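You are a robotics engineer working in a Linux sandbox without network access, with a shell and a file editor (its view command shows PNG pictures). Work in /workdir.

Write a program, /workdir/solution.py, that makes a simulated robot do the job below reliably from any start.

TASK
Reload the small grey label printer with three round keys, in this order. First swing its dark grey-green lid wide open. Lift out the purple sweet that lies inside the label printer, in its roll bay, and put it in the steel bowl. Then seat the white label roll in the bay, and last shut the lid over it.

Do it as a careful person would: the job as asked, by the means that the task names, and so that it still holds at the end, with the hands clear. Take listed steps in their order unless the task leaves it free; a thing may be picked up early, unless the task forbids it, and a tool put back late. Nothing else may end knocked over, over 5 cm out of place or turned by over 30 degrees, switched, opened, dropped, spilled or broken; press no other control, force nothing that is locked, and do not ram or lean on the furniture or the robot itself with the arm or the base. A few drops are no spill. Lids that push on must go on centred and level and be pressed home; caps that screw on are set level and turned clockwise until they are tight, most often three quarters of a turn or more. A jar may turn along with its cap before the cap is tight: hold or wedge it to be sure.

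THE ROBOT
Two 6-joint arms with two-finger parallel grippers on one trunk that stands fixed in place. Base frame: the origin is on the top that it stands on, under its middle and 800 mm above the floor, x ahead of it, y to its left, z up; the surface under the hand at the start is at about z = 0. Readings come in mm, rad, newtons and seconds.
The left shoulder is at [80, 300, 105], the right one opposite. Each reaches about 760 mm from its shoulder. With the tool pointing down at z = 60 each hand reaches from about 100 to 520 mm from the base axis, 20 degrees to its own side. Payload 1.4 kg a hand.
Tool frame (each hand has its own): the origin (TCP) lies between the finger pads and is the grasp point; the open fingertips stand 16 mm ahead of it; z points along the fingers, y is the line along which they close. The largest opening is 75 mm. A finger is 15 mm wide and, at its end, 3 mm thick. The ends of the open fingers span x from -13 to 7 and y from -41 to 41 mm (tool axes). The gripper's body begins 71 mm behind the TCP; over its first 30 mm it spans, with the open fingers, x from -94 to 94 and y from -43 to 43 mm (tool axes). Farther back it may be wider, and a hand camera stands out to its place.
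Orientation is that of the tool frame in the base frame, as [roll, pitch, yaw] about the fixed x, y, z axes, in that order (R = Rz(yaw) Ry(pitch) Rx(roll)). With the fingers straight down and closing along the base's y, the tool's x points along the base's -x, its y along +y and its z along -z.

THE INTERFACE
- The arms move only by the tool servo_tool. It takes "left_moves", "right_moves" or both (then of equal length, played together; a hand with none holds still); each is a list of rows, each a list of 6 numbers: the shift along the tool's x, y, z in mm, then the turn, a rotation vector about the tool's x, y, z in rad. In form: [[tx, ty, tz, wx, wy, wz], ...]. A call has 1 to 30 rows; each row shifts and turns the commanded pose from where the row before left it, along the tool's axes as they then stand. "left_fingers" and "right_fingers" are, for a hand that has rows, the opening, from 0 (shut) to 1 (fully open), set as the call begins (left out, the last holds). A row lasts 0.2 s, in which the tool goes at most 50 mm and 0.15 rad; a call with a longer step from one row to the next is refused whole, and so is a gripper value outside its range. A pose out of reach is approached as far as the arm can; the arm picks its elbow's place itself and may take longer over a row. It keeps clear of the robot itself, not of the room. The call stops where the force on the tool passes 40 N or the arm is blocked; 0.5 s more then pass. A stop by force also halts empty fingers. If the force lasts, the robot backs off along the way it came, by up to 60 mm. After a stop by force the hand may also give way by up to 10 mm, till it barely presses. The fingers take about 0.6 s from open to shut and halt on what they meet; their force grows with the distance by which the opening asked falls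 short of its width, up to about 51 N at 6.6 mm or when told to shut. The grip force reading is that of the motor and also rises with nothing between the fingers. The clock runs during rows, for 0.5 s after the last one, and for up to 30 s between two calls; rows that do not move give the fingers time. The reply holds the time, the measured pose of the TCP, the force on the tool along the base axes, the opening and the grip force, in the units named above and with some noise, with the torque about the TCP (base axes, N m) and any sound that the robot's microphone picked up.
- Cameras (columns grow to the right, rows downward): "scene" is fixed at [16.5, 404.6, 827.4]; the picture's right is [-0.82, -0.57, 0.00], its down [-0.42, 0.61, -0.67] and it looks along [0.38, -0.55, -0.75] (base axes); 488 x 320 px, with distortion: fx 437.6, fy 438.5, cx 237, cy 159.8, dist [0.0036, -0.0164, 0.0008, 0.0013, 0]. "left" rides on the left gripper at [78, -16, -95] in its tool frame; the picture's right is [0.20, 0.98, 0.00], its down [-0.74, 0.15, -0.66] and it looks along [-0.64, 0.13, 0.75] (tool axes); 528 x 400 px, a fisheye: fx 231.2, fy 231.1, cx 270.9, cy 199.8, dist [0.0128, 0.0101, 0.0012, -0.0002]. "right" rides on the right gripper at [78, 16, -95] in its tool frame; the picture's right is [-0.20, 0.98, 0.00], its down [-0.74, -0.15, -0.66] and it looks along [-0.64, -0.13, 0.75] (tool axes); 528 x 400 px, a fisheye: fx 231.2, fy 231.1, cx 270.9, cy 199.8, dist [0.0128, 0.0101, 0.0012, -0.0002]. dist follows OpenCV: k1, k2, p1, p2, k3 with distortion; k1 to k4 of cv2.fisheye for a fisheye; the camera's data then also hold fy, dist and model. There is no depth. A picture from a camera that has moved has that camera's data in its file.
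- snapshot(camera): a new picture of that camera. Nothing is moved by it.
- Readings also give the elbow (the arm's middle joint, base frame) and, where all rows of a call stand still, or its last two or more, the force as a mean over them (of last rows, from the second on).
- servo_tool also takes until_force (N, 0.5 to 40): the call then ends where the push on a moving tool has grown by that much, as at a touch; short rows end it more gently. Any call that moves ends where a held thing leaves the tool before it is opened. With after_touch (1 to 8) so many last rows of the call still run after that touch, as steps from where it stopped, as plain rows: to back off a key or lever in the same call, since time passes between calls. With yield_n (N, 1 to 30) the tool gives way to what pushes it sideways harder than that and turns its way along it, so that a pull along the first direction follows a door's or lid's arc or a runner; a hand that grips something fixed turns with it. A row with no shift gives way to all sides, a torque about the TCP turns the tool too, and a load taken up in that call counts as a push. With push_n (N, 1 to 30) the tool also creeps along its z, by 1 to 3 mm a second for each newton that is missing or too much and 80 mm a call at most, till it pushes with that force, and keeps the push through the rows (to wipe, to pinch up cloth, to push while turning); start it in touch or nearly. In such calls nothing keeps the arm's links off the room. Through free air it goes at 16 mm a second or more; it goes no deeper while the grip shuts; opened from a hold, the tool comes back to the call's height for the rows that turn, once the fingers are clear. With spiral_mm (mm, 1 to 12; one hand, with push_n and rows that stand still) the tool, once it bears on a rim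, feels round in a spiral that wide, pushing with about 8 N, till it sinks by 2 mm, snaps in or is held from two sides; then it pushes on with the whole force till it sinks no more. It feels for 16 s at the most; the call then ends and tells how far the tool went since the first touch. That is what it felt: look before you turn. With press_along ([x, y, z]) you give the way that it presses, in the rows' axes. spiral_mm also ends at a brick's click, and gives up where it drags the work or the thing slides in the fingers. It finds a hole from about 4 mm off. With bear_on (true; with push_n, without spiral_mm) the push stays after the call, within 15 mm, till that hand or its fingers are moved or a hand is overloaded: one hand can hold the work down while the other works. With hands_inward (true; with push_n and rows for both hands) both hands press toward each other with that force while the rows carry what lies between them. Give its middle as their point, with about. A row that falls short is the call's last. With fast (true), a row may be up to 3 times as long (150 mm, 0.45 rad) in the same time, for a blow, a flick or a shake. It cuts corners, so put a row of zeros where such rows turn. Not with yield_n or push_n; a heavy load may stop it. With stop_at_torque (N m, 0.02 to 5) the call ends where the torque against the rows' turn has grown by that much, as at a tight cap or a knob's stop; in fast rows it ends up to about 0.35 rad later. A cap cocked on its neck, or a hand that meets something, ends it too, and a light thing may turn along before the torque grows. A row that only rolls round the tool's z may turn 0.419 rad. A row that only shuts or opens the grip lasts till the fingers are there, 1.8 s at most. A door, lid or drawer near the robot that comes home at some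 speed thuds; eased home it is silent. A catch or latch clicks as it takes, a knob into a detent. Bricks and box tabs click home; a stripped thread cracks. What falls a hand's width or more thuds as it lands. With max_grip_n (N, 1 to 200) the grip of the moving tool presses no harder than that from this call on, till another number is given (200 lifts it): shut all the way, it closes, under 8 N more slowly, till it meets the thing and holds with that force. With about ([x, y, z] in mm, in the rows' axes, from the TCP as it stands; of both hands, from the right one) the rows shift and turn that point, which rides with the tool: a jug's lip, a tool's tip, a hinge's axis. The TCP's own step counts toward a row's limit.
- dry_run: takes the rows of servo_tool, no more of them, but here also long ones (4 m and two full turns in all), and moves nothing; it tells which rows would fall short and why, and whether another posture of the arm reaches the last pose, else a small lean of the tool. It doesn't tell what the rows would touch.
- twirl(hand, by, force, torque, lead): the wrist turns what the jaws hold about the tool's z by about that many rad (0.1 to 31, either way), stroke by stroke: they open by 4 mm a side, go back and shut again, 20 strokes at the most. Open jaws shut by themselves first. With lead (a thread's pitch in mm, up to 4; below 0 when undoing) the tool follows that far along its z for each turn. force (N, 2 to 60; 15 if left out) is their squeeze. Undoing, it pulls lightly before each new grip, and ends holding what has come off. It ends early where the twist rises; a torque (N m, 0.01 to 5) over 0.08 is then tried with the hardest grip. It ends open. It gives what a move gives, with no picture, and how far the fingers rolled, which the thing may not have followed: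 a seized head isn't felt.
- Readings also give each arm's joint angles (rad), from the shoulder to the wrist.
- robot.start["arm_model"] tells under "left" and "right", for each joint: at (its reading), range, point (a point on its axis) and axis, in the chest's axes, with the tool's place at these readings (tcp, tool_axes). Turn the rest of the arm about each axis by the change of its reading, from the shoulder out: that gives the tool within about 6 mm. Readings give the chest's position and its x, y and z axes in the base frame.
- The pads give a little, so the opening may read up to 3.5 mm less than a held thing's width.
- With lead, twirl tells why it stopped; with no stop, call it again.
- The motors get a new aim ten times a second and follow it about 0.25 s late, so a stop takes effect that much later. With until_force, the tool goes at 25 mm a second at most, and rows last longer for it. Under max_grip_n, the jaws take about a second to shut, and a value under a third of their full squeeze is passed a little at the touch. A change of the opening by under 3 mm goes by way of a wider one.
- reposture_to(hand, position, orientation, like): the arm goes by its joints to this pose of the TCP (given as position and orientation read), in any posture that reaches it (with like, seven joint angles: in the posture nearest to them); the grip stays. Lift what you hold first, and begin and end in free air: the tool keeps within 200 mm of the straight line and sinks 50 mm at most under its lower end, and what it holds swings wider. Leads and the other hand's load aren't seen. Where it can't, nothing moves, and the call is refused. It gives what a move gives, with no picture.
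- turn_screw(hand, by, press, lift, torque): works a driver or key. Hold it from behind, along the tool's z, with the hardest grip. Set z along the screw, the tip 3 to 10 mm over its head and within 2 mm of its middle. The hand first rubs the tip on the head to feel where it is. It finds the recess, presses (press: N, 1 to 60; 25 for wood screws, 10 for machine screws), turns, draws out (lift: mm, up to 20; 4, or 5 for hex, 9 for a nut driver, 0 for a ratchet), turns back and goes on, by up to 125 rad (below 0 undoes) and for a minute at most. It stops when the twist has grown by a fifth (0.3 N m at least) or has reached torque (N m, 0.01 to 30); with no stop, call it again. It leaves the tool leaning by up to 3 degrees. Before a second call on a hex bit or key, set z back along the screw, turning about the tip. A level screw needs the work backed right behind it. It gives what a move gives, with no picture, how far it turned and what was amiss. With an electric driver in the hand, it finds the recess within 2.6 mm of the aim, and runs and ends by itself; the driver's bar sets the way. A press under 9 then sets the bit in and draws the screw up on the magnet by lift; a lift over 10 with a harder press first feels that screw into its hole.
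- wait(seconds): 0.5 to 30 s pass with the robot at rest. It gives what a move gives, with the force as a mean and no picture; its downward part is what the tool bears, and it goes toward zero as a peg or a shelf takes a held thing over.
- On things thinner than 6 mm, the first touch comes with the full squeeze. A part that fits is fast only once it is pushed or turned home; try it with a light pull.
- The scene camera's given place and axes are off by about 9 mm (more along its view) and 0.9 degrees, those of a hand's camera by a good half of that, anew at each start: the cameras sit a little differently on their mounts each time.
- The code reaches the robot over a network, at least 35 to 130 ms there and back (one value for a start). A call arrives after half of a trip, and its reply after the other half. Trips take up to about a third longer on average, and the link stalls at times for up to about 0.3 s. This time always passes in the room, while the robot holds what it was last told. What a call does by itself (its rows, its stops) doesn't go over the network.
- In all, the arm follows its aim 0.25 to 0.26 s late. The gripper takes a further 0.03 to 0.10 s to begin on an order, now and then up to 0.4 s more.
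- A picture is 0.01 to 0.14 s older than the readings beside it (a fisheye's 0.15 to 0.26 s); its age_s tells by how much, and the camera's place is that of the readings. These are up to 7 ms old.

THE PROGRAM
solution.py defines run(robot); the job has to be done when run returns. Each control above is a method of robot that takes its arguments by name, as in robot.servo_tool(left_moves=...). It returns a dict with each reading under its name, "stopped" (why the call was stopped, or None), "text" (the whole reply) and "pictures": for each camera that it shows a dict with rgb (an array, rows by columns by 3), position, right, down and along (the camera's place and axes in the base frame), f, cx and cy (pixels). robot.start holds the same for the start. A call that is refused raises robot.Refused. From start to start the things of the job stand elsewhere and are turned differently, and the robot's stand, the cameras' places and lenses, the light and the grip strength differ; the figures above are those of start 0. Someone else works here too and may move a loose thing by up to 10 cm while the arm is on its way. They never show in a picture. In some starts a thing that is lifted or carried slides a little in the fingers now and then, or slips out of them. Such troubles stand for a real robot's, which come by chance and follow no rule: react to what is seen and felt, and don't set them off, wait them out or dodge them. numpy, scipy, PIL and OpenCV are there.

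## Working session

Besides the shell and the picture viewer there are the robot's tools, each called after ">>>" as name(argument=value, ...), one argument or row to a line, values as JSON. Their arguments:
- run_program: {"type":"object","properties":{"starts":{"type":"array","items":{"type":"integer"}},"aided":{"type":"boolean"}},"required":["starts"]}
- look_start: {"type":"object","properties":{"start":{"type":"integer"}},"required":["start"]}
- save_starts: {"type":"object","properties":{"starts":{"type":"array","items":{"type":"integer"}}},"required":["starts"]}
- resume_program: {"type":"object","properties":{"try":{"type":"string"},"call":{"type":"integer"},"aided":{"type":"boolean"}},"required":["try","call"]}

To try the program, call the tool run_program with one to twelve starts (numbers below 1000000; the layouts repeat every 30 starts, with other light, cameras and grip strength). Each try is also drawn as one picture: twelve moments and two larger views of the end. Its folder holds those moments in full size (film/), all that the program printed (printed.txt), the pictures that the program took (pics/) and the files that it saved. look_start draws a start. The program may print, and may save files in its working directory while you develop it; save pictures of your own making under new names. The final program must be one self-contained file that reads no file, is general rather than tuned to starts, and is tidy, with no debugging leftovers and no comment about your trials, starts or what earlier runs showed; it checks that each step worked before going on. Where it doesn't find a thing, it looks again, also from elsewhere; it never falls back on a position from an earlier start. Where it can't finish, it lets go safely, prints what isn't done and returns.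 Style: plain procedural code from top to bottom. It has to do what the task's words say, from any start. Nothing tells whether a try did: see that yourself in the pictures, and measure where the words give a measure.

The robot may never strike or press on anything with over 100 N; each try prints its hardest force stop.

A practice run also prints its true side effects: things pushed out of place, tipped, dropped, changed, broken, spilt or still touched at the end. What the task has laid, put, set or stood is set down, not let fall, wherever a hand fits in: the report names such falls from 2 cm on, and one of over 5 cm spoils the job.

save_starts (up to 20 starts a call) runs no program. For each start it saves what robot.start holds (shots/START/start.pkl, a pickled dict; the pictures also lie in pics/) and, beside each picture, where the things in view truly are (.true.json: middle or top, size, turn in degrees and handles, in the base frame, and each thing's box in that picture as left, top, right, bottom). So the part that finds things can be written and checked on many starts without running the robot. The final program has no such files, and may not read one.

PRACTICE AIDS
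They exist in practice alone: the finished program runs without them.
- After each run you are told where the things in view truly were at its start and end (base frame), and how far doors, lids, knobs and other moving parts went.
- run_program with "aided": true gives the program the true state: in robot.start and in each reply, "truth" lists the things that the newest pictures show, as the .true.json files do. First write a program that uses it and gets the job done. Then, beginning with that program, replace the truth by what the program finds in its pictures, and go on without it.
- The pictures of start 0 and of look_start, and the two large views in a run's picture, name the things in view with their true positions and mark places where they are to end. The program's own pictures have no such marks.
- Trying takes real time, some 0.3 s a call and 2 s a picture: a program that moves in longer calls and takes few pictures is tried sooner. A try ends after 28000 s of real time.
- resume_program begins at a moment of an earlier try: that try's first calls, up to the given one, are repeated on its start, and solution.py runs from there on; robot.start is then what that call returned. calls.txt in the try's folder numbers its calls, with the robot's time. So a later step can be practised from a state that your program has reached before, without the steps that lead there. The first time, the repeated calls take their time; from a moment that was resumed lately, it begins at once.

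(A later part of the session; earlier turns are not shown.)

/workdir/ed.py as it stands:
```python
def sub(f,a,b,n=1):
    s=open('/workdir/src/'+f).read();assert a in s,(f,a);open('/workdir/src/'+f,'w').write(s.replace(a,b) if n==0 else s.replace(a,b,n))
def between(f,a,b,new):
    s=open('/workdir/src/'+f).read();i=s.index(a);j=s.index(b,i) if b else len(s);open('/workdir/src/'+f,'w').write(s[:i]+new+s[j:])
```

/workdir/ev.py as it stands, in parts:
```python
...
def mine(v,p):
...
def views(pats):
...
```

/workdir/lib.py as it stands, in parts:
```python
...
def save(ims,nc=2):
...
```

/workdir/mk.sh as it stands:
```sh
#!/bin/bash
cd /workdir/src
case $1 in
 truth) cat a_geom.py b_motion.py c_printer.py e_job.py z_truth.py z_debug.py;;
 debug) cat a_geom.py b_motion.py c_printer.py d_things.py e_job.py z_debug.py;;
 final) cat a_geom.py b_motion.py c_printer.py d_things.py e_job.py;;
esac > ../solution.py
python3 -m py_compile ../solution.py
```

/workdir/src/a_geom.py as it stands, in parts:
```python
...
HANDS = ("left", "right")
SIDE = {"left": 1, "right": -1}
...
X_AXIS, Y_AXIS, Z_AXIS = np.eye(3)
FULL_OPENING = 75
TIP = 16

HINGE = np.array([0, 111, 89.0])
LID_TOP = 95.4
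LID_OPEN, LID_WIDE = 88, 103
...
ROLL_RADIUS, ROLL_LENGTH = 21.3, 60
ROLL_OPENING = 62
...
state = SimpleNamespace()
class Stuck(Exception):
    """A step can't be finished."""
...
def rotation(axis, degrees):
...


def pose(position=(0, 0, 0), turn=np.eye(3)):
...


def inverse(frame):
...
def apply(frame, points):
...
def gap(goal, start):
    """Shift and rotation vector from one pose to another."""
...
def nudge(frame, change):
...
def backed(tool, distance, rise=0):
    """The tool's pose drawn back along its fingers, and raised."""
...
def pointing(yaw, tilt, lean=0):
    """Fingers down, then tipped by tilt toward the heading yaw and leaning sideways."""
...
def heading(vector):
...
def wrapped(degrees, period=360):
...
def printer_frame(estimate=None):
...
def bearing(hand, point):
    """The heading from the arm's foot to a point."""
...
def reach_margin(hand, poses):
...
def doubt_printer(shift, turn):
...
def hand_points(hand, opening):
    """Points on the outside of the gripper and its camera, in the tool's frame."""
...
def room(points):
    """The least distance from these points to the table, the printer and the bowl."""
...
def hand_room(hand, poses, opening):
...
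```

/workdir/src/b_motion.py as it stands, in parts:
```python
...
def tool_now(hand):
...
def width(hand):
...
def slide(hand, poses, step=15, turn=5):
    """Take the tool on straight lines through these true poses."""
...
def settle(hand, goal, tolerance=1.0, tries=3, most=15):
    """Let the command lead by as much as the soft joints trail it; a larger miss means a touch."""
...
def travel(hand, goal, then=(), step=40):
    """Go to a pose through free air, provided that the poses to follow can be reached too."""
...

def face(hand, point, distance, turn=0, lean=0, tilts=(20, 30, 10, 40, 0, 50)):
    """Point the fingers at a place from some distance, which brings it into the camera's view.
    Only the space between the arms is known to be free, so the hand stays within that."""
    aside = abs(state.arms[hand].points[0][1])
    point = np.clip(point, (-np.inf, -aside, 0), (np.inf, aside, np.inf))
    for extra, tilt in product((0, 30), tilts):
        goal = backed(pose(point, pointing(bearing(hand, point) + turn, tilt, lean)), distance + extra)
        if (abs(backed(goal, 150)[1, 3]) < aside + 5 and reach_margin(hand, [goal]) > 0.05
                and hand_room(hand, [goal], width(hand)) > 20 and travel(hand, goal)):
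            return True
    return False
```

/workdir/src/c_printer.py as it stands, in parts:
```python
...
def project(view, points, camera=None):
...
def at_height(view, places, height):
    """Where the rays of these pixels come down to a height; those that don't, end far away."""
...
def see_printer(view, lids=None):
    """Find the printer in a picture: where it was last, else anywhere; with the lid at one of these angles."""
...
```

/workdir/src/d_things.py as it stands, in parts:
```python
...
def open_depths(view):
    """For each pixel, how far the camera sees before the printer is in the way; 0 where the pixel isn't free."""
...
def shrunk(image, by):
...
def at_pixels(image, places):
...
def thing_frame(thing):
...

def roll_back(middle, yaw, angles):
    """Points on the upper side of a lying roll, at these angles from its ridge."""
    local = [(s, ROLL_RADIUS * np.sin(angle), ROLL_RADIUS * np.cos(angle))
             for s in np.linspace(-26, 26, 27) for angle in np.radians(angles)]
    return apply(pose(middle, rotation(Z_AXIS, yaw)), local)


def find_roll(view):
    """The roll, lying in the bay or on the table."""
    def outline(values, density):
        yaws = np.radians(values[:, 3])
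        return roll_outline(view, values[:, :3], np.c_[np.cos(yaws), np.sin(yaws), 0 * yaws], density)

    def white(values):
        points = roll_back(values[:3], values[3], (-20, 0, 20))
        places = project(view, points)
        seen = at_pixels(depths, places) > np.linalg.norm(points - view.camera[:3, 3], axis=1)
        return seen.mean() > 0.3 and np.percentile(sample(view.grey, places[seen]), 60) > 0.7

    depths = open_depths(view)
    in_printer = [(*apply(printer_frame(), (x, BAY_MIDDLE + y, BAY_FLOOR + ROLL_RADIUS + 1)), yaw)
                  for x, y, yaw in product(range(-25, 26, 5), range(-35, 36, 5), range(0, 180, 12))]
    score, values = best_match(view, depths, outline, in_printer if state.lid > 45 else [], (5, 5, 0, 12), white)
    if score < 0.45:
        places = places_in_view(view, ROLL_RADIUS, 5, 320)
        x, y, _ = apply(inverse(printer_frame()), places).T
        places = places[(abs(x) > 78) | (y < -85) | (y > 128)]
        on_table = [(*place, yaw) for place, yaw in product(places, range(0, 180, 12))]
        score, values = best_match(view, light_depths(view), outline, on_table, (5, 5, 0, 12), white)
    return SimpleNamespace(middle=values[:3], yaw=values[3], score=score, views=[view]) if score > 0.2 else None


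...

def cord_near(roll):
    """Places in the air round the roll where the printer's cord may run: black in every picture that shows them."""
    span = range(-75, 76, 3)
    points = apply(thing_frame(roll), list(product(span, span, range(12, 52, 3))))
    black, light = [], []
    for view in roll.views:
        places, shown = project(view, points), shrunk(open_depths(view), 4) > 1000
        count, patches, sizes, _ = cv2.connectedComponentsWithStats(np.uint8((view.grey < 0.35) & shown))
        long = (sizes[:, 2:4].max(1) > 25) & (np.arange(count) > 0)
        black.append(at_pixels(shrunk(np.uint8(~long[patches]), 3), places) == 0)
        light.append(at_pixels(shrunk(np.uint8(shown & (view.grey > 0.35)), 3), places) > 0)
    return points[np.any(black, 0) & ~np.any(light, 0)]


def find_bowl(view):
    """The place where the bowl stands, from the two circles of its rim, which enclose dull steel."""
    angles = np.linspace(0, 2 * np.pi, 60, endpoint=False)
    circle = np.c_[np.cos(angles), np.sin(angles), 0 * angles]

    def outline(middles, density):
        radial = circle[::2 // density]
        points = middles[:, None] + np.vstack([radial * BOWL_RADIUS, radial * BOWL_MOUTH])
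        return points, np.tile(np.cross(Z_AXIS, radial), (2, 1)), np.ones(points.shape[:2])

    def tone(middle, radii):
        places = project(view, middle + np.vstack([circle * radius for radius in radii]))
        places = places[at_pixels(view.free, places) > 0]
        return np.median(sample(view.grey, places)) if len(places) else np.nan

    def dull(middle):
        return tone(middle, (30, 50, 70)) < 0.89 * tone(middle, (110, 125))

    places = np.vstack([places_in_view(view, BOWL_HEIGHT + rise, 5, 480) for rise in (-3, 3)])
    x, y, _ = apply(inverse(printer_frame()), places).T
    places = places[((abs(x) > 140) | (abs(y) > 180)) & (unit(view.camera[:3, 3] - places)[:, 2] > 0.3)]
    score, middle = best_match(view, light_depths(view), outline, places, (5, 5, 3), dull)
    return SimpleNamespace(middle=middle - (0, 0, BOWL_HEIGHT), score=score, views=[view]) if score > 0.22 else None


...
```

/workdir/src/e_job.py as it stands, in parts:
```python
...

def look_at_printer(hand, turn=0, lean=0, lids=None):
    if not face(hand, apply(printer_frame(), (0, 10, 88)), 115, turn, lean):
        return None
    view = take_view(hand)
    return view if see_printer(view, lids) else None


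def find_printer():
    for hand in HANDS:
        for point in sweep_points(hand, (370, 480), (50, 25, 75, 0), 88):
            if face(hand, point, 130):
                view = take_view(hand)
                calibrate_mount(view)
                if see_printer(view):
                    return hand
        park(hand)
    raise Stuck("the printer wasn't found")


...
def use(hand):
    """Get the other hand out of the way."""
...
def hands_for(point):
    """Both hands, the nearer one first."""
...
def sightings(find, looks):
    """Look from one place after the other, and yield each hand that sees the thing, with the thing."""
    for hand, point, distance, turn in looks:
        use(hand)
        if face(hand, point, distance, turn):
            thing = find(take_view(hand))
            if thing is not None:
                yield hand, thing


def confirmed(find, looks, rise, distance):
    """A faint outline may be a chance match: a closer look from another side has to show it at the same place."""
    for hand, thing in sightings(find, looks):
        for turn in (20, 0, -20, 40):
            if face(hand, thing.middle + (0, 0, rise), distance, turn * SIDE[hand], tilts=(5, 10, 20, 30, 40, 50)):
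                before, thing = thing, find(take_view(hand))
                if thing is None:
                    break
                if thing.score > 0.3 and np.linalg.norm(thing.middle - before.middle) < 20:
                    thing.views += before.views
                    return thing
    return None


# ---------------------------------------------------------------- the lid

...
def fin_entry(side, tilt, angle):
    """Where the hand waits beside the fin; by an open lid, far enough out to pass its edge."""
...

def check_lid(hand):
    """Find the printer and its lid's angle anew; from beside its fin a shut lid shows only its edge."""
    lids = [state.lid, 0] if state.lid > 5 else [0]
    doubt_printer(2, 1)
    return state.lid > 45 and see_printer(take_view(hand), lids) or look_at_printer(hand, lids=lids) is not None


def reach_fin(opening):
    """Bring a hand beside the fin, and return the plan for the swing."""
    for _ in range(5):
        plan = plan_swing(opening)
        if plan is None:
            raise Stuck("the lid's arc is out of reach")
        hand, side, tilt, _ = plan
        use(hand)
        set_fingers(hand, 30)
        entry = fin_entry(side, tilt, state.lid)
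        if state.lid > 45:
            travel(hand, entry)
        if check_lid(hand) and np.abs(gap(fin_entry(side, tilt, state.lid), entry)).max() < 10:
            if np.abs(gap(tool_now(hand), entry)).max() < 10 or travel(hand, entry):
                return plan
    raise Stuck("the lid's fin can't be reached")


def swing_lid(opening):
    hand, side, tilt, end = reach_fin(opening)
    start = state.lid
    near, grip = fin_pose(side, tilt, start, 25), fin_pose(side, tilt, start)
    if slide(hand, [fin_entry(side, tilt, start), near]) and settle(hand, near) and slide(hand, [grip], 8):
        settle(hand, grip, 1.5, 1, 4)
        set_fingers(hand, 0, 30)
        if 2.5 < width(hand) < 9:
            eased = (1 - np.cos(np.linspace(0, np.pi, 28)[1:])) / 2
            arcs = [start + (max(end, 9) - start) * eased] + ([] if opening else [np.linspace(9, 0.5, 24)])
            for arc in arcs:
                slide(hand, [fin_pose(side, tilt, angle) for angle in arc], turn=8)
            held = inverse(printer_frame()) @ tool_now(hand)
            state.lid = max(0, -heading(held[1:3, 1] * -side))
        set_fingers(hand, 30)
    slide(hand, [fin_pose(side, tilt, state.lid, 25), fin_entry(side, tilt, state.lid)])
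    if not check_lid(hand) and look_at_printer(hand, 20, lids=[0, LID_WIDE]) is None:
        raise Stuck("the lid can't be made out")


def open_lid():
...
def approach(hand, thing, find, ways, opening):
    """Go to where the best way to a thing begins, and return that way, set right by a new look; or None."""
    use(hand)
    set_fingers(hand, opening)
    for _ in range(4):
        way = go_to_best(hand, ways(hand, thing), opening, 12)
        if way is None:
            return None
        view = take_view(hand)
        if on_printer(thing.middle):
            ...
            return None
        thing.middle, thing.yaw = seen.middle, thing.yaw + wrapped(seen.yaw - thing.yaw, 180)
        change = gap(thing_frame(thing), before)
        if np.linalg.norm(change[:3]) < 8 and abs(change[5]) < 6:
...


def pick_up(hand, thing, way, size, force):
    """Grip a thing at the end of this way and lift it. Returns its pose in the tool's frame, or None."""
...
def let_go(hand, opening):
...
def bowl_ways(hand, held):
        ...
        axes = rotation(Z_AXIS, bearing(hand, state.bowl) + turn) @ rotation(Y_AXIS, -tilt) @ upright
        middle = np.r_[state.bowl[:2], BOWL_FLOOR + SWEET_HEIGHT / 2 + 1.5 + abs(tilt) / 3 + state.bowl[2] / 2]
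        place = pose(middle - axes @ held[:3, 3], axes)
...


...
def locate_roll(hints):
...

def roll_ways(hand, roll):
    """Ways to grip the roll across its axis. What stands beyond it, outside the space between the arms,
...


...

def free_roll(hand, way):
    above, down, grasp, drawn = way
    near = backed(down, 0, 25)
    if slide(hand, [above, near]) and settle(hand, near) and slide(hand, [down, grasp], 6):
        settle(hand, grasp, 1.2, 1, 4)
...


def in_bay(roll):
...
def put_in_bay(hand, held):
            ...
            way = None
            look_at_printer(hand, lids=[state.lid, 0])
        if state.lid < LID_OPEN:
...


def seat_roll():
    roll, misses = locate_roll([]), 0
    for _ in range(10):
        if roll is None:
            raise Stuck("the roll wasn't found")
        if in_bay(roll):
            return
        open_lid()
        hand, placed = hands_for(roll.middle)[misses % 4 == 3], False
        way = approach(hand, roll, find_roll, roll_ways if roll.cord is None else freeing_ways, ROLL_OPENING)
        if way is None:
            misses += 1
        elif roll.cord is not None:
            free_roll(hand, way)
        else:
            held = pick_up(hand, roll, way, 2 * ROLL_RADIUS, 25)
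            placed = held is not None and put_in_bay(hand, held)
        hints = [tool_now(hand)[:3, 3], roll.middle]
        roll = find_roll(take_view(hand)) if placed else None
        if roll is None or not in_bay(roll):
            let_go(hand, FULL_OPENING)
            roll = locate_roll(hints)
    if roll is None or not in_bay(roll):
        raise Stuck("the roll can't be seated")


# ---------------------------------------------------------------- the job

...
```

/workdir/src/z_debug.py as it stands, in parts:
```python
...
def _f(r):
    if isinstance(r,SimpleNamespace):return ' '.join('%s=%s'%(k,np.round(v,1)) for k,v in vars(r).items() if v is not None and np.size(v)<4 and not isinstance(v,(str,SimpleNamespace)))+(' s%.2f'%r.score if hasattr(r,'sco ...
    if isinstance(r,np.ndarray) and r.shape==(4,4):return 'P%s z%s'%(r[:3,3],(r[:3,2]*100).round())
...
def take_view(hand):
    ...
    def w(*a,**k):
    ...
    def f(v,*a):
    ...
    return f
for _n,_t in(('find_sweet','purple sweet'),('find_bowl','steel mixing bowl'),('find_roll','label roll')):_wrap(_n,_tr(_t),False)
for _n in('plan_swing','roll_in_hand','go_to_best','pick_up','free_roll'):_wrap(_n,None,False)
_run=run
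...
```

```bash
cd /workdir && cat > t.py <<'E'
exec(open('ed.py').read())
between('d_things.py','def cord_near','def find_bowl','''def cord_near(roll):
    """Where the printer's black cord runs near the roll, if it arches as high as the roll's top or somewhat higher."""
    view = roll.view
    black = np.uint8((view.grey < 0.38) & (shrunk(open_depths(view), 4) > 1000))
    _, patches, sizes, _ = cv2.connectedComponentsWithStats(black)
    places = np.argwhere(black & (sizes[:, 2:4].max(1) > 30)[patches])[:, ::-1]
    points = np.vstack([at_height(view, places, 2 * ROLL_RADIUS + rise) for rise in (2, 12, 22)])
    return points[np.linalg.norm((points - roll.middle)[:, :2], axis=1) < 80]


''')
sub('d_things.py','views=[view]','view=view',0)
between('b_motion.py','def face(',None,'''def face(hand, point, distance, turns=(0,), lean=0, tilts=(20, 30, 10, 40, 0, 50)):
    """Point the fingers at a place from some distance, which brings it into the camera's view.
    Only the space between the arms is known to be free, so the hand stays within that."""
    aside = abs(state.arms[hand].points[0][1])
    point = np.clip(point, (-np.inf, -aside, 0), (np.inf, aside, np.inf))
    for extra, tilt, turn in product((0, 30), tilts, turns):
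        goal = backed(pose(point, pointing(bearing(hand, point) + turn, tilt, lean)), distance + extra)
        if (abs(backed(goal, 150)[1, 3]) < aside + 15 and reach_margin(hand, [goal]) > 0.05
                and hand_room(hand, [goal], width(hand)) > 20 and travel(hand, goal)):
            return True
    return False


''')
sub('e_job.py','115, turn, lean):','115, [turn], lean):',0)
sub('e_job.py','if face(hand, point, distance, turn):','if face(hand, point, distance, [turn]):')
between('e_job.py','def confirmed','# ---------------------------------------------------------------- the lid','''def confirmed(find, looks, rise, distance):
    """A faint outline may be a chance match: a second look, steeply from above, has to show it at the same place."""
    for hand, thing in sightings(find, looks):
        for turns in ((15, -15, 45, -45), (-30, 30, 0, 60)):
            if not face(hand, thing.middle + (0, 0, rise), distance, np.multiply(turns, SIDE[hand]), 0, STEEP_TILTS):
                continue
            before, thing = thing, find(take_view(hand))
            if thing is None:
                break
            if thing.score > 0.3 and np.linalg.norm(thing.middle - before.middle) < 20:
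                return thing
    return None


''')
sub('a_geom.py','TIP = 16\n','TIP = 16\nSTEEP_TILTS = (-5, 0, 5, 10, 20, 30, 40, 50)\n')
between('e_job.py','def roll_ways','def free_roll','''def outreach(hand, tools, roll):
    """How far the hand reaches low into the unknown space beyond the roll, out at the robot's side."""
    body = np.vstack([apply(tool, hand_points(hand, ROLL_OPENING)) for tool in tools])
    limit = max(SIDE[hand] * roll.middle[1] + 45, abs(state.arms[hand].points[0][1]) - 20)
    return max(0, np.minimum(SIDE[hand] * body[:, 1] - limit, 125 - body[:, 2]).max())


def roll_ways(hand, roll):
    """Ways to grip the roll across its axis, each with a cost."""
    choices = []
    for flip, tilt, lean in product((0, 180), range(-10, 40, 5), range(-30, 31, 10)):
        if abs(wrapped(roll.yaw + flip - bearing(hand, roll.middle))) < 115:
            grasp = backed(pose(roll.middle, pointing(roll.yaw + flip, tilt, lean)), 6.5)
            cost = abs(tilt - 15) / 5 + max(0, 5 - tilt) + abs(lean) / 6 + outreach(hand, [grasp], roll) / 2
            choices.append((cost, [backed(grasp, 70), grasp]))
    return choices


def under_cord(roll):
    along, across, _ = apply(inverse(thing_frame(roll)), cord_near(roll)).T
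    return np.sum((np.abs(along) < ROLL_LENGTH / 2 + 5) & (np.abs(across) < ROLL_RADIUS + 3)) > 10


def freeing_ways(hand, roll):
    """Ways to come down off one end of the roll, clear of the cord over it, to slide in and grip that end,
    and to draw the roll out from under the cord. The fingers push the cord aside as little as they can."""
    choices, cord_points, finger = [], cord_near(roll), ROLL_OPENING / 2 + 3
    for end in (0, 180):
        frame = thing_frame(roll) @ pose(turn=rotation(Z_AXIS, end))
        cord = apply(inverse(frame), cord_points) * (1, 1, 0)
        cord = cord[np.linalg.norm(cord, axis=1) < np.linalg.norm(cord, axis=1).min() + 50]
        normal = np.r_[np.linalg.eigh(np.cov(cord[:, :2].T))[1][:, 0], 0]
        normal *= np.sign(normal[0])
        edge = np.percentile(cord @ normal, 98)
        grip, off_end = np.array([20, 0, 0]), np.array([ROLL_LENGTH / 2 + 13, 0, 0])
        entry = off_end + normal * max(0, edge + 5 - np.abs(normal) @ (off_end[0] - 7, -finger, 0))
        draw = normal * (edge + 25 + np.abs(normal) @ (ROLL_LENGTH / 2, ROLL_RADIUS, 0))
        if room(apply(frame, [draw + (along, 0, 10) for along in (-30, 0, 30)])) < ROLL_RADIUS + 9:
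            continue
        for yaw, tilt, lean in product((0, 180), range(0, 40, 5), (0, -10, 10, -20, 20)):
            places = entry + (0, 0, 70), entry, off_end, grip, grip + draw + (0, 0, 2)
            way = [backed(frame @ pose(place, pointing(yaw, tilt, lean)), 6.5) for place in places]
            overhang = 7 + 40 * np.tan(np.radians(37 - tilt if yaw else tilt))
            push = max(0, edge - np.abs(normal) @ (grip[0] - overhang, -finger, 0))
            choices.append((push / 4 + abs(lean) / 5 + outreach(hand, way, roll), way))
    return choices


''')
sub('e_job.py','''    above, down, grasp, drawn = way
    near = backed(down, 0, 25)
    if slide(hand, [above, near]) and settle(hand, near) and slide(hand, [down, grasp], 6):''','''    above, entry, off_end, grasp, drawn = way
    near = backed(entry, 0, 25)
    if slide(hand, [above, near]) and settle(hand, near) and slide(hand, [entry, off_end, grasp], 6):''')
sub('e_job.py','''        hand, placed = hands_for(roll.middle)[misses % 4 == 3], False
        way = approach(hand, roll, find_roll, roll_ways if roll.cord is None else freeing_ways, ROLL_OPENING)
        if way is None:
            misses += 1
        elif roll.cord is not None:''','''        hand, caught, placed = hands_for(roll.middle)[misses % 4 == 3], under_cord(roll), False
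        way = approach(hand, roll, find_roll, freeing_ways if caught else roll_ways, ROLL_OPENING)
        if way is None:
            misses += 1
        elif caught:''')
sub('e_job.py','SWEET_HEIGHT / 2 + 1.5 + abs(tilt) / 3','SWEET_HEIGHT / 2 + 4 + abs(tilt) / 3')
sub('z_debug.py',"'pick_up','free_roll'","'pick_up','free_roll','under_cord'")
sub('z_debug.py',"if v is not None and np.size(v)<4 and not isinstance(v,(str,SimpleNamespace)))","if k in('middle','yaw'))")
E
python3 t.py; cat > t2.py <<'E'
exec(open('ev.py').read())
ims=[]
state.load={h:np.zeros((0,3)) for h in HANDS}
for v in views(['012_start53','014']):
    if v.name not in '014/74:16 014/75:17 014/78:16 014/78:19 014/89:17 014/89:20 012/53:14 014/75:16'.split():continue
    t=v.T['label roll'];r=SimpleNamespace(middle=mine(v,t['centre']),yaw=t['yaw'],view=v)
    P=cord_near(r);u=under_cord(r)
    im=np.full((340,340,3),255,np.uint8);f=lambda p:(int(170-(p[1]-r.middle[1])*.9),int(170-(p[0]-r.middle[0])*.9))
    for p in P:cv2.circle(im,f(p),1,(0,0,0),-1)
    box=lambda F,a,b,c:cv2.polylines(im,[np.array([f(p) for p in apply(F,[(a,b,0),(a,-b,0),(-a,-b,0),(-a,b,0)])])],True,c,1)
    box(thing_frame(r),30,21,(0,160,0));box(printer_frame(),61,111,(160,160,0))
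    if u:
        t0=time.time();C=freeing_ways('right',r);R=[]
        for cost,way in C:
            bt=[nudge(e,gap(s,e)/3) for s,e in zip(way,way[1:])];sp=hand_room('right',way+bt,62)
            if sp>1:R.append((cost-min(sp,12),len(R),sp,cost,way))
        n=0
        for _,_,sp,cost,way in sorted(R):
            if reach_margin('right',way)>0.04:
                z=way[0][:3,2];print(v.name,'cost %.1f space %.0f'%(cost,sp),'z',z*100,'head %.0f'%heading(-way[0][:3,0]),[tuple(w[:2,3].round().astype(int).tolist()) for w in way[1:]],'%.1fs'%(time.time()-t0));n+=1
                if n==1:
                    for s in(-1,1):cv2.polylines(im,[np.array([f(apply(w,(0,33*s,8))) for w in way[1:]])],False,(0,0,255),2)
                if n==2:break
    cv2.putText(im,'%s %s'%(v.name,u),(5,15),0,.5,(0,0,0),1);cv2.rectangle(im,(0,0),(339,339),(0,0,0));ims.append(im)
save(ims,4)
E
python3 t2.py
```

```text
012/53:14 cost 31.3 space 9 z [ 36.4 -46.5 -80.7] head -31 [(205, -291), (236, -271), (255, -285), (198, -321)] 3.3s
012/53:14 cost 33.7 space 10 z [ 30.1 -42.6 -85.3] head -32 [(206, -291), (237, -271), (255, -285), (198, -321)] 3.4s
014/74:16 cost 16.5 space 5 z [ 53.4 -23.  -81.4] head -65 [(256, -172), (280, -171), (294, -190), (222, -192)] 3.5s
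014/74:16 cost 25.2 space 12 z [ 28.8 -11.1 -95.1] head -57 [(257, -173), (282, -172), (295, -191), (224, -192)] 3.5s
014/75:16 cost 36.5 space 11 z [ 11.4  13.1 -98.5] head 49 [(249, -227), (265, -222), (281, -204), (198, -230)] 3.3s
014/75:16 cost 30.8 space 5 z [  5.7   6.6 -99.6] head 49 [(249, -226), (266, -221), (281, -204), (198, -230)] 3.3s
014/75:17 cost 30.3 space 17 z [ 17.   19.5 -96.6] head 49 [(252, -220), (265, -222), (280, -205), (224, -195)] 3.3s
014/75:17 cost 36.9 space 11 z [ -1.5  24.3 -97. ] head 47 [(253, -220), (266, -222), (281, -205), (225, -196)] 3.4s
014/78:16 cost 1.5 space 18 z [   0.    0. -100.] head 40 [(350, -157), (350, -157), (333, -172), (395, -152)] 3.0s
014/78:16 cost 2.3 space 16 z [  6.7   5.6 -99.6] head 40 [(350, -158), (350, -158), (332, -172), (395, -152)] 3.0s
014/78:19 cost 5.0 space 16 z [  6.4   5.9 -99.6] head 43 [(313, -183), (330, -201), (346, -185), (324, -162)] 2.9s
014/78:19 cost 5.1 space 17 z [   0.    0. -100.] head 43 [(313, -183), (330, -200), (347, -185), (324, -161)] 2.9s
014/89:17 cost 0.0 space 17 z [   0.   -0. -100.] head -16 [(346, -133), (346, -133), (324, -127), (383, -144)] 2.8s
014/89:17 cost 0.0 space 14 z [  8.4  -2.4 -99.6] head -16 [(346, -133), (346, -133), (324, -127), (383, -144)] 2.8s
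```

View /workdir/m.png

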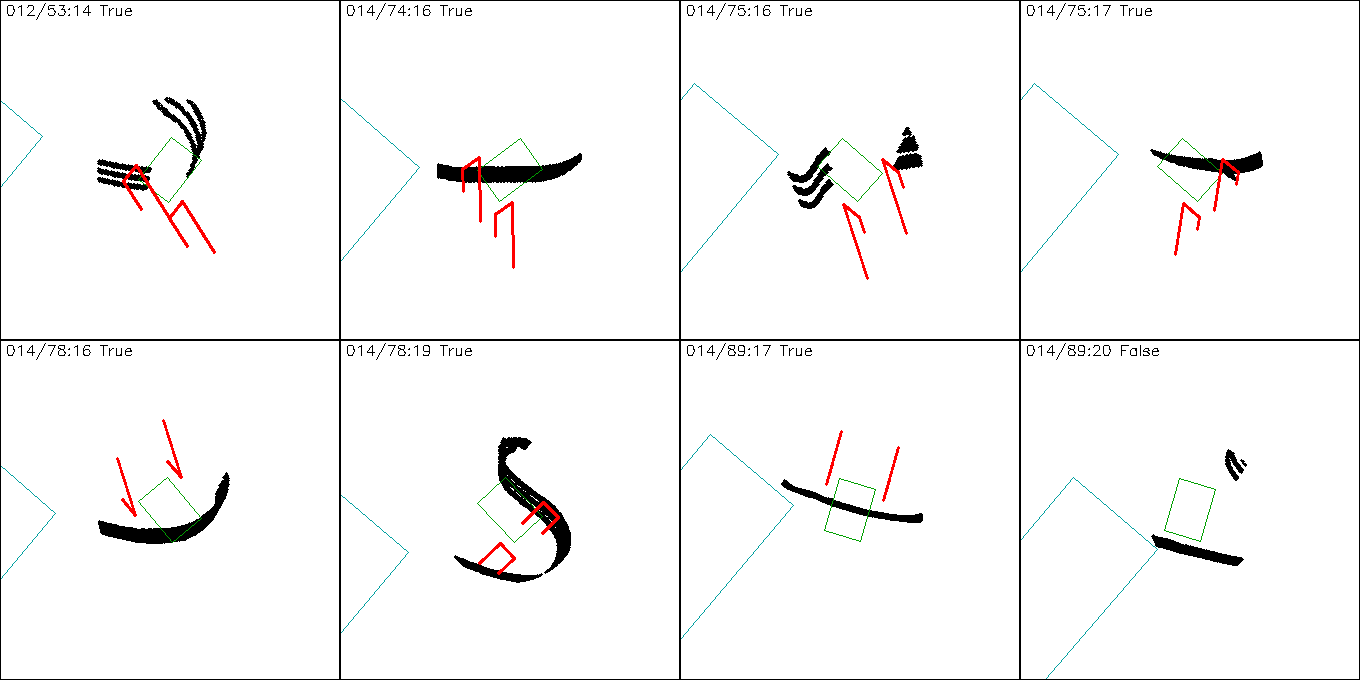

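```bash
cd /workdir && cat > t.py <<'E'
exec(open('ed.py').read())
between('d_things.py','def cord_near','def find_bowl','''def cord_pixels(view):
    black = np.uint8((view.grey < 0.38) & (shrunk(open_depths(view), 4) > 1000))
    _, patches, sizes, _ = cv2.connectedComponentsWithStats(black)
    return np.argwhere(black & (sizes[:, 2:4].max(1) > 30)[patches])[:, ::-1]


def under_cord(roll):
    """Whether the printer's black cord runs over the roll, and so hides a part of it."""
    view, places = roll.view, cord_pixels(roll.view)
    outline = cv2.convexHull(project(view, roll_surface(roll.middle, roll.yaw, range(0, 360, 20))).astype(np.int32))
    in_front = at_pixels(shrunk(cv2.fillConvexPoly(np.zeros_like(view.free), outline, 1), 2), places) > 0
    along, across, _ = apply(inverse(thing_frame(roll)), at_height(view, places, 2 * ROLL_RADIUS + 8)).T
    return np.sum(in_front & (np.abs(along) < ROLL_LENGTH / 2 + 5) & (np.abs(across) < ROLL_RADIUS + 5)) > 8


''')
sub('d_things.py','roll_back','roll_surface',0)
sub('d_things.py','Points on the upper side of a lying roll,','Points on a lying roll,')
sub('e_job.py','''    choices, cord_points, finger = [], cord_near(roll), ROLL_OPENING / 2 + 3
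''','''    choices, finger, places = [], ROLL_OPENING / 2 + 3, cord_pixels(roll.view)
    cord_points = np.vstack([at_height(roll.view, places, 2 * ROLL_RADIUS + rise) for rise in (2, 12, 22)])
''')
between('e_job.py','def under_cord','def freeing_ways','')
sub('e_job.py','''        thing.middle, thing.yaw = seen.middle, thing.yaw + wrapped(seen.yaw - thing.yaw, 180)
''','''        thing.middle, thing.yaw, thing.view = seen.middle, thing.yaw + wrapped(seen.yaw - thing.yaw, 180), view
''')
sub('e_job.py','''def free_roll(hand, way):
    above,''','''def free_roll(hand, roll):
    way = approach(hand, roll, find_roll, freeing_ways, ROLL_OPENING)
    if way is None:
        return
    above,''')
between('e_job.py','def seat_roll','# ---------------------------------------------------------------- the job','''def seat_roll():
    roll = locate_roll([])
    for attempt in range(10):
        if roll is None:
            raise Stuck("the roll wasn't found")
        if in_bay(roll):
            return
        open_lid()
        hand, placed = hands_for(roll.middle)[attempt % 4 == 3], False
        way = None if under_cord(roll) else approach(hand, roll, find_roll, roll_ways, ROLL_OPENING)
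        if under_cord(roll):
            free_roll(hand, roll)
        elif way is not None:
            held = pick_up(hand, roll, way, 2 * ROLL_RADIUS, 25)
            placed = held is not None and put_in_bay(hand, held)
        hints = [tool_now(hand)[:3, 3], roll.middle]
        roll = find_roll(take_view(hand)) if placed else None
        if roll is None or not in_bay(roll):
            let_go(hand, FULL_OPENING)
            roll = locate_roll(hints)
    if roll is None or not in_bay(roll):
        raise Stuck("the roll can't be seated")


''')
# finding a printer that has moved
between('e_job.py','def look_at_printer','def find_printer','''def look_at_printer(hand, lids):
    """Find the printer anew, with its lid at one of these angles; if need be from other sides, or with the other hand."""
    others = [other for other in HANDS if other != hand]
    for looking, turn in product([hand, *others], (0, 25, -25)):
        use(looking)
        if face(looking, apply(printer_frame(), (0, 10, 88)), 115, [turn]) and see_printer(take_view(looking), lids):
            use(hand)
            return
        lids = list(dict.fromkeys([*lids, 0, LID_WIDE]))
    raise Stuck("the printer can't be made out")


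''')
between('e_job.py','def check_lid','def reach_fin','''def check_lid(hand):
    """Find the printer and its lid's angle anew; from beside its fin a shut lid shows only its edge."""
    lids = [state.lid, 0] if state.lid > 5 else [0]
    doubt_printer(2, 1)
    if state.lid < 45 or not see_printer(take_view(hand), lids):
        look_at_printer(hand, lids)


''')
sub('e_job.py','''        if check_lid(hand) and np.abs(gap(fin_entry(side, tilt, state.lid), entry)).max() < 10:''','''        check_lid(hand)
        if np.abs(gap(fin_entry(side, tilt, state.lid), entry)).max() < 10:''')
sub('e_job.py','''    if not check_lid(hand) and look_at_printer(hand, 20, lids=[0, LID_WIDE]) is None:
        raise Stuck("the lid can't be made out")
''','''    check_lid(hand)
''')
sub('e_job.py','look_at_printer(hand, lids=[state.lid, 0])','look_at_printer(hand, [state.lid, 0])')
E
python3 t.py; cat > t2.py <<'E'
exec(open('ev.py').read())
out=[]
for v in views(['010','011','012','014']):
    if 'seat_roll' in v.by and not v.load and 'label roll' in v.T:
        t=v.T['label roll'];r=SimpleNamespace(middle=mine(v,t['centre']),yaw=t['yaw'],view=v)
        if r.middle[2]<30 and at_pixels(v.free,project(v,r.middle)):out.append(v.name+('+' if under_cord(r) else '-'))
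print(*out)
E
python3 t2.py; ./mk.sh debug
```

```text
010/0:14- 010/0:15- 011/11:14- 011/11:15- 011/11:16- 011/11:17- 011/20:16- 011/20:17- 011/6:14- 011/6:15- 012/34:15- 012/34:16- 012/38:15- 012/38:16- 012/38:17- 012/38:18- 012/38:19- 012/38:20- 012/44:14+ 012/44:15+ 012/49:14- 012/49:15- 012/53:14- 012/53:15- 012/59:15+ 012/59:16+ 014/74:15+ 014/74:16+ 014/74:18+ 014/74:19+ 014/74:21+ 014/74:22+ 014/74:24+ 014/74:25+ 014/74:27+ 014/74:28+ 014/74:30+ 014/74:31+ 014/74:33+ 014/74:34+ 014/74:40+ 014/74:41+ 014/74:43+ 014/74:44+ 014/74:46+ 014/74:47+ 014/74:49+ 014/74:50+ 014/75:15- 014/75:16- 014/75:17+ 014/78:15+ 014/78:16+ 014/78:17+ 014/78:18- 014/78:19- 014/78:20- 014/89:15+ 014/89:16+ 014/89:17+ 014/89:18- 014/89:19- 014/89:20-
```

>>> run_program(
  starts=[74,75,78,89],
  aided=true,
)

```text
start 74: the program ran to its end; ended at 275 s after 147 calls; force stops 0; side effects: none; picture: runs/015_start74/film.png
truly, at the start (base frame, mm): lid of the label printer middle [306.0, -22.0, 92.0], turned to -0.0 degrees (shut 0.0, open 105.0); steel mixing bowl middle [427.0, 256.0, 40.0], turned 4.0 degrees; label roll middle [311.0, -209.0, 21.0], turned -54.0 degrees; label printer cord middle [365.0, -219.0, 36.0]; purple tub lid middle [370.0, 430.0, 64.0], turned -90.0 degrees; label printer plug middle [518.0, -248.0, 21.0], turned -129.0 degrees; tub with the purple lid middle [370.0, 430.0, 33.0], turned -90.0 degrees; green tub lid middle [230.0, 430.0, 64.0], turned -90.0 degrees; tub with the green lid middle [230.0, 430.0, 33.0], turned -90.0 degrees; shop scale middle [370.0, -530.0, 210.0], turned -90.0 degrees; power key of the label printer middle [258.0, 68.0, 89.0], slid to -0.0 (shut 0.0, open 2.0); green sweets key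 of the label printer middle [234.0, 39.0, 89.0], slid to -0.0 (shut 0.0, open 2.0); sweet scoop middle [300.0, 565.0, 21.0], turned 2.0 degrees; label printer middle [267.0, 11.0, 44.0], turned -130.0 degrees; purple sweets key of the label printer middle [210.0, 9.0, 89.0], slid to -0.0 (shut 0.0, open 2.0); tub with the white lid middle [606.0, 320.0, 463.0], turned -90.0 degrees
truly, at the end (base frame, mm): lid of the label printer middle [307.0, -22.0, 92.0], turned to -0.0 degrees (shut 0.0, open 105.0); purple sweet middle [419.0, 260.0, 10.0], turned -102.0 degrees; steel mixing bowl middle [427.0, 256.0, 40.0], turned 4.0 degrees; roll bay of the label printer top [305.0, -20.0, 39.0], turned -130.0 degrees; label printer cord middle [377.0, -225.0, 24.0]; purple tub lid middle [370.0, 430.0, 64.0], turned -90.0 degrees; green tub lid middle [230.0, 430.0, 64.0], turned -90.0 degrees; tub with the purple lid middle [370.0, 430.0, 33.0], turned -90.0 degrees; tub with the green lid middle [230.0, 430.0, 33.0], turned -90.0 degrees; label printer plug middle [538.0, -285.0, 21.0], turned -162.0 degrees; shop scale middle [370.0, -530.0, 210.0], turned -90.0 degrees; purple sweets key of the label printer middle [210.0, 9.0, 89.0], slid to -0.0 (shut 0.0, open 2.0); label printer middle [268.0, 11.0, 44.0], turned -130.0 degrees; sweet scoop middle [300.0, 565.0, 21.0], turned 2.0 degrees; tub with the white lid middle [606.0, 320.0, 463.0], turned -90.0 degrees; ink pad middle [606.0, 475.0, 438.0], turned -90.0 degrees
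truly, parts that move: lid of the label printer turns from 0 (shut) to 105 (open) degrees: -0 at the start, -0 to 103.9 on the way, -0 at the end; power key of the label printer slides from 0 (shut) to 2 (open) mm: -0 at the start, -0 to -0 on the way, -0 at the end; green sweets key of the label printer slides from 0 (shut) to 2 (open) mm: -0 at the start, -0 to -0 on the way, -0 at the end; purple sweets key of the label printer slides from 0 (shut) to 2 (open) mm: -0 at the start, -0 to -0 on the way, -0 at the end; shop scale tare button slides from 0 (shut) to 2 (open) mm: -0 at the start, -0 to -0 on the way, -0 at the end
Done: the sweet is in the bowl, the roll is seated and the lid is shut.

start 75: the program ran to its end; ended at 263 s after 148 calls; force stops 0; side effects: none; picture: runs/015_start75/film.png
truly, at the start (base frame, mm): lid of the label printer middle [306.0, -22.0, 92.0], turned to -0.0 degrees (shut 0.0, open 105.0); steel mixing bowl middle [562.0, 164.0, 40.0], turned -131.0 degrees; label roll middle [296.0, -187.0, 21.0], turned 49.0 degrees; label printer cord middle [362.0, -216.0, 37.0]; purple tub lid middle [370.0, 430.0, 64.0], turned -90.0 degrees; label printer plug middle [518.0, -247.0, 21.0], turned -129.0 degrees; tub with the purple lid middle [370.0, 430.0, 33.0], turned -90.0 degrees; green tub lid middle [230.0, 430.0, 64.0], turned -90.0 degrees; shop scale middle [370.0, -530.0, 210.0], turned -90.0 degrees; tub with the green lid middle [230.0, 430.0, 33.0], turned -90.0 degrees; power key of the label printer middle [258.0, 68.0, 89.0], slid to -0.0 (shut 0.0, open 2.0); green sweets key of the label printer middle [234.0, 39.0, 89.0], slid to -0.0 (shut 0.0, open 2.0); sweet scoop middle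 [300.0, 565.0, 21.0], turned 2.0 degrees; label printer middle [267.0, 11.0, 44.0], turned -130.0 degrees; purple sweets key of the label printer middle [210.0, 9.0, 89.0], slid to -0.0 (shut 0.0, open 2.0); tub with the white lid middle [606.0, 320.0, 463.0], turned -90.0 degrees
truly, at the end (base frame, mm): lid of the label printer middle [306.0, -22.0, 92.0], turned to -0.0 degrees (shut 0.0, open 105.0); purple sweet middle [570.0, 163.0, 10.0], turned -110.0 degrees; steel mixing bowl middle [562.0, 164.0, 40.0], turned -131.0 degrees; roll bay of the label printer top [305.0, -21.0, 39.0], turned -130.0 degrees; label printer cord middle [362.0, -219.0, 24.0]; green tub lid middle [230.0, 430.0, 64.0], turned -90.0 degrees; tub with the green lid middle [230.0, 430.0, 33.0], turned -90.0 degrees; power key of the label printer middle [259.0, 68.0, 89.0], slid to -0.0 (shut 0.0, open 2.0); label printer plug middle [522.0, -270.0, 21.0], turned -158.0 degrees; shop scale middle [370.0, -530.0, 210.0], turned -90.0 degrees; green sweets key of the label printer middle [234.0, 39.0, 89.0], slid to -0.0 (shut 0.0, open 2.0); purple sweets key of the label printer middle [210.0, 10.0, 89.0], slid to -0.0 (shut 0.0, open 2.0); label printer middle [267.0, 11.0, 44.0], turned -130.0 degrees; tub with the white lid middle [606.0, 320.0, 463.0], turned -90.0 degrees; glass storage jar middle [606.0, 140.0, 512.0], turned -90.0 degrees; tongs middle [326.0, 690.0, 15.0], turned 0.0 degrees
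truly, parts that move: lid of the label printer turns from 0 (shut) to 105 (open) degrees: -0 at the start, -0 to 103.8 on the way, -0 at the end; power key of the label printer slides from 0 (shut) to 2 (open) mm: -0 at the start, -0 to -0 on the way, -0 at the end; green sweets key of the label printer slides from 0 (shut) to 2 (open) mm: -0 at the start, -0 to -0 on the way, -0 at the end; purple sweets key of the label printer slides from 0 (shut) to 2 (open) mm: -0 at the start, -0 to -0 on the way, -0 at the end; shop scale tare button slides from 0 (shut) to 2 (open) mm: -0 at the start, -0 to -0 on the way, -0 at the end
Done: the sweet is in the bowl, the roll is seated and the lid is shut.

start 78: the program ran to its end; ended at 259 s after 147 calls; force stops 0; side effects: none; picture: runs/015_start78/film.png
truly, at the start (base frame, mm): lid of the label printer middle [306.0, 28.0, 92.0], turned to -0.0 degrees (shut 0.0, open 105.0); steel mixing bowl middle [526.0, 263.0, 40.0], turned -105.0 degrees; label roll middle [317.0, -184.0, 21.0], turned 40.0 degrees; label printer cord middle [362.0, -170.0, 30.0]; label printer plug middle [518.0, -198.0, 21.0], turned -129.0 degrees; shop scale middle [370.0, -480.0, 210.0], turned -90.0 degrees; purple tub lid middle [370.0, 480.0, 64.0], turned -90.0 degrees; tub with the purple lid middle [370.0, 480.0, 33.0], turned -90.0 degrees; power key of the label printer middle [258.0, 118.0, 89.0], slid to -0.0 (shut 0.0, open 2.0); green tub lid middle [230.0, 480.0, 64.0], turned -90.0 degrees; green sweets key of the label printer middle [234.0, 89.0, 89.0], slid to -0.0 (shut 0.0, open 2.0); tub with the green lid middle [230.0, 480.0, 33.0], turned -90.0 degrees; label printer middle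 [267.0, 61.0, 44.0], turned -130.0 degrees; purple sweets key of the label printer middle [210.0, 59.0, 89.0], slid to -0.0 (shut 0.0, open 2.0); sweet scoop middle [300.0, 615.0, 21.0], turned 2.0 degrees; tub with the white lid middle [606.0, 370.0, 463.0], turned -90.0 degrees
truly, at the end (base frame, mm): lid of the label printer middle [306.0, 28.0, 92.0], turned to -0.0 degrees (shut 0.0, open 105.0); purple sweet middle [529.0, 266.0, 10.0], turned -98.0 degrees; steel mixing bowl middle [528.0, 266.0, 40.0], turned -105.0 degrees; roll bay of the label printer top [305.0, 29.0, 39.0], turned -130.0 degrees; power key of the label printer middle [259.0, 118.0, 89.0], slid to -0.0 (shut 0.0, open 2.0); label printer cord middle [358.0, -171.0, 11.0]; shop scale middle [370.0, -480.0, 210.0], turned -90.0 degrees; purple tub lid middle [370.0, 480.0, 64.0], turned -90.0 degrees; green sweets key of the label printer middle [234.0, 89.0, 89.0], slid to -0.0 (shut 0.0, open 2.0); label printer plug middle [513.0, -195.0, 20.0], turned -127.0 degrees; purple sweets key of the label printer middle [210.0, 59.0, 89.0], slid to -0.0 (shut 0.0, open 2.0); tub with the green lid middle [230.0, 480.0, 33.0], turned -90.0 degrees; label printer middle [267.0, 61.0, 44.0], turned -130.0 degrees; shop scale tare button middle [226.0, -540.0, 64.0], slid to -0.0 (shut 0.0, open 2.0); sweet scoop middle [300.0, 615.0, 21.0], turned 2.0 degrees; tub with the white lid middle [606.0, 370.0, 463.0], turned -90.0 degrees
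truly, parts that move: lid of the label printer turns from 0 (shut) to 105 (open) degrees: -0 at the start, -0 to 103.7 on the way, -0 at the end; power key of the label printer slides from 0 (shut) to 2 (open) mm: -0 at the start, -0 to -0 on the way, -0 at the end; green sweets key of the label printer slides from 0 (shut) to 2 (open) mm: -0 at the start, -0 to -0 on the way, -0 at the end; purple sweets key of the label printer slides from 0 (shut) to 2 (open) mm: -0 at the start, -0 to -0 on the way, -0 at the end; shop scale tare button slides from 0 (shut) to 2 (open) mm: -0 at the start, -0 to -0 on the way, -0 at the end
Done: the sweet is in the bowl, the roll is seated and the lid is shut.

start 89: the program ran to its end; ended at 255 s after 145 calls; force stops 0; side effects: none; picture: runs/015_start89/film.png
truly, at the start (base frame, mm): lid of the label printer middle [306.0, 28.0, 92.0], turned to -0.0 degrees (shut 0.0, open 105.0); steel mixing bowl middle [440.0, 250.0, 40.0], turned -90.0 degrees; label roll middle [309.0, -120.0, 21.0], turned 164.0 degrees; label printer cord middle [361.0, -166.0, 34.0]; label printer plug middle [517.0, -197.0, 21.0], turned -129.0 degrees; shop scale middle [370.0, -480.0, 210.0], turned -90.0 degrees; purple tub lid middle [370.0, 480.0, 64.0], turned -90.0 degrees; tub with the purple lid middle [370.0, 480.0, 33.0], turned -90.0 degrees; power key of the label printer middle [258.0, 118.0, 89.0], slid to -0.0 (shut 0.0, open 2.0); green tub lid middle [230.0, 480.0, 64.0], turned -90.0 degrees; green sweets key of the label printer middle [234.0, 89.0, 89.0], slid to -0.0 (shut 0.0, open 2.0); tub with the green lid middle [230.0, 480.0, 33.0], turned -90.0 degrees; label printer middle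 [267.0, 61.0, 44.0], turned -130.0 degrees; purple sweets key of the label printer middle [210.0, 59.0, 89.0], slid to -0.0 (shut 0.0, open 2.0); sweet scoop middle [300.0, 615.0, 21.0], turned 2.0 degrees; tub with the white lid middle [606.0, 370.0, 463.0], turned -90.0 degrees
truly, at the end (base frame, mm): lid of the label printer middle [306.0, 28.0, 92.0], turned to -0.0 degrees (shut 0.0, open 105.0); purple sweet middle [435.0, 251.0, 10.0], turned -95.0 degrees; steel mixing bowl middle [440.0, 250.0, 40.0], turned -90.0 degrees; roll bay of the label printer top [304.0, 29.0, 39.0], turned -130.0 degrees; label printer cord middle [357.0, -169.0, 22.0]; power key of the label printer middle [259.0, 117.0, 89.0], slid to -0.0 (shut 0.0, open 2.0); shop scale middle [370.0, -480.0, 210.0], turned -90.0 degrees; purple tub lid middle [370.0, 480.0, 64.0], turned -90.0 degrees; green sweets key of the label printer middle [234.0, 88.0, 89.0], slid to -0.0 (shut 0.0, open 2.0); green tub lid middle [230.0, 480.0, 64.0], turned -90.0 degrees; tub with the purple lid middle [370.0, 480.0, 33.0], turned -90.0 degrees; label printer plug middle [513.0, -196.0, 20.0], turned -128.0 degrees; purple sweets key of the label printer middle [210.0, 59.0, 89.0], slid to -0.0 (shut 0.0, open 2.0); tub with the green lid middle [230.0, 480.0, 33.0], turned -90.0 degrees; label printer middle [267.0, 60.0, 44.0], turned -130.0 degrees; shop scale tare button middle [226.0, -540.0, 64.0], slid to -0.0 (shut 0.0, open 2.0)
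truly, parts that move: lid of the label printer turns from 0 (shut) to 105 (open) degrees: -0 at the start, -0 to 103 on the way, -0 at the end; power key of the label printer slides from 0 (shut) to 2 (open) mm: -0 at the start, -0 to -0 on the way, -0 at the end; green sweets key of the label printer slides from 0 (shut) to 2 (open) mm: -0 at the start, -0 to -0 on the way, -0 at the end; purple sweets key of the label printer slides from 0 (shut) to 2 (open) mm: -0 at the start, -0 to -0 on the way, -0 at the end; shop scale tare button slides from 0 (shut) to 2 (open) mm: -0 at the start, -0 to -0 on the way, -0 at the end
Done: the sweet is in the bowl, the roll is seated and the lid is shut.
```

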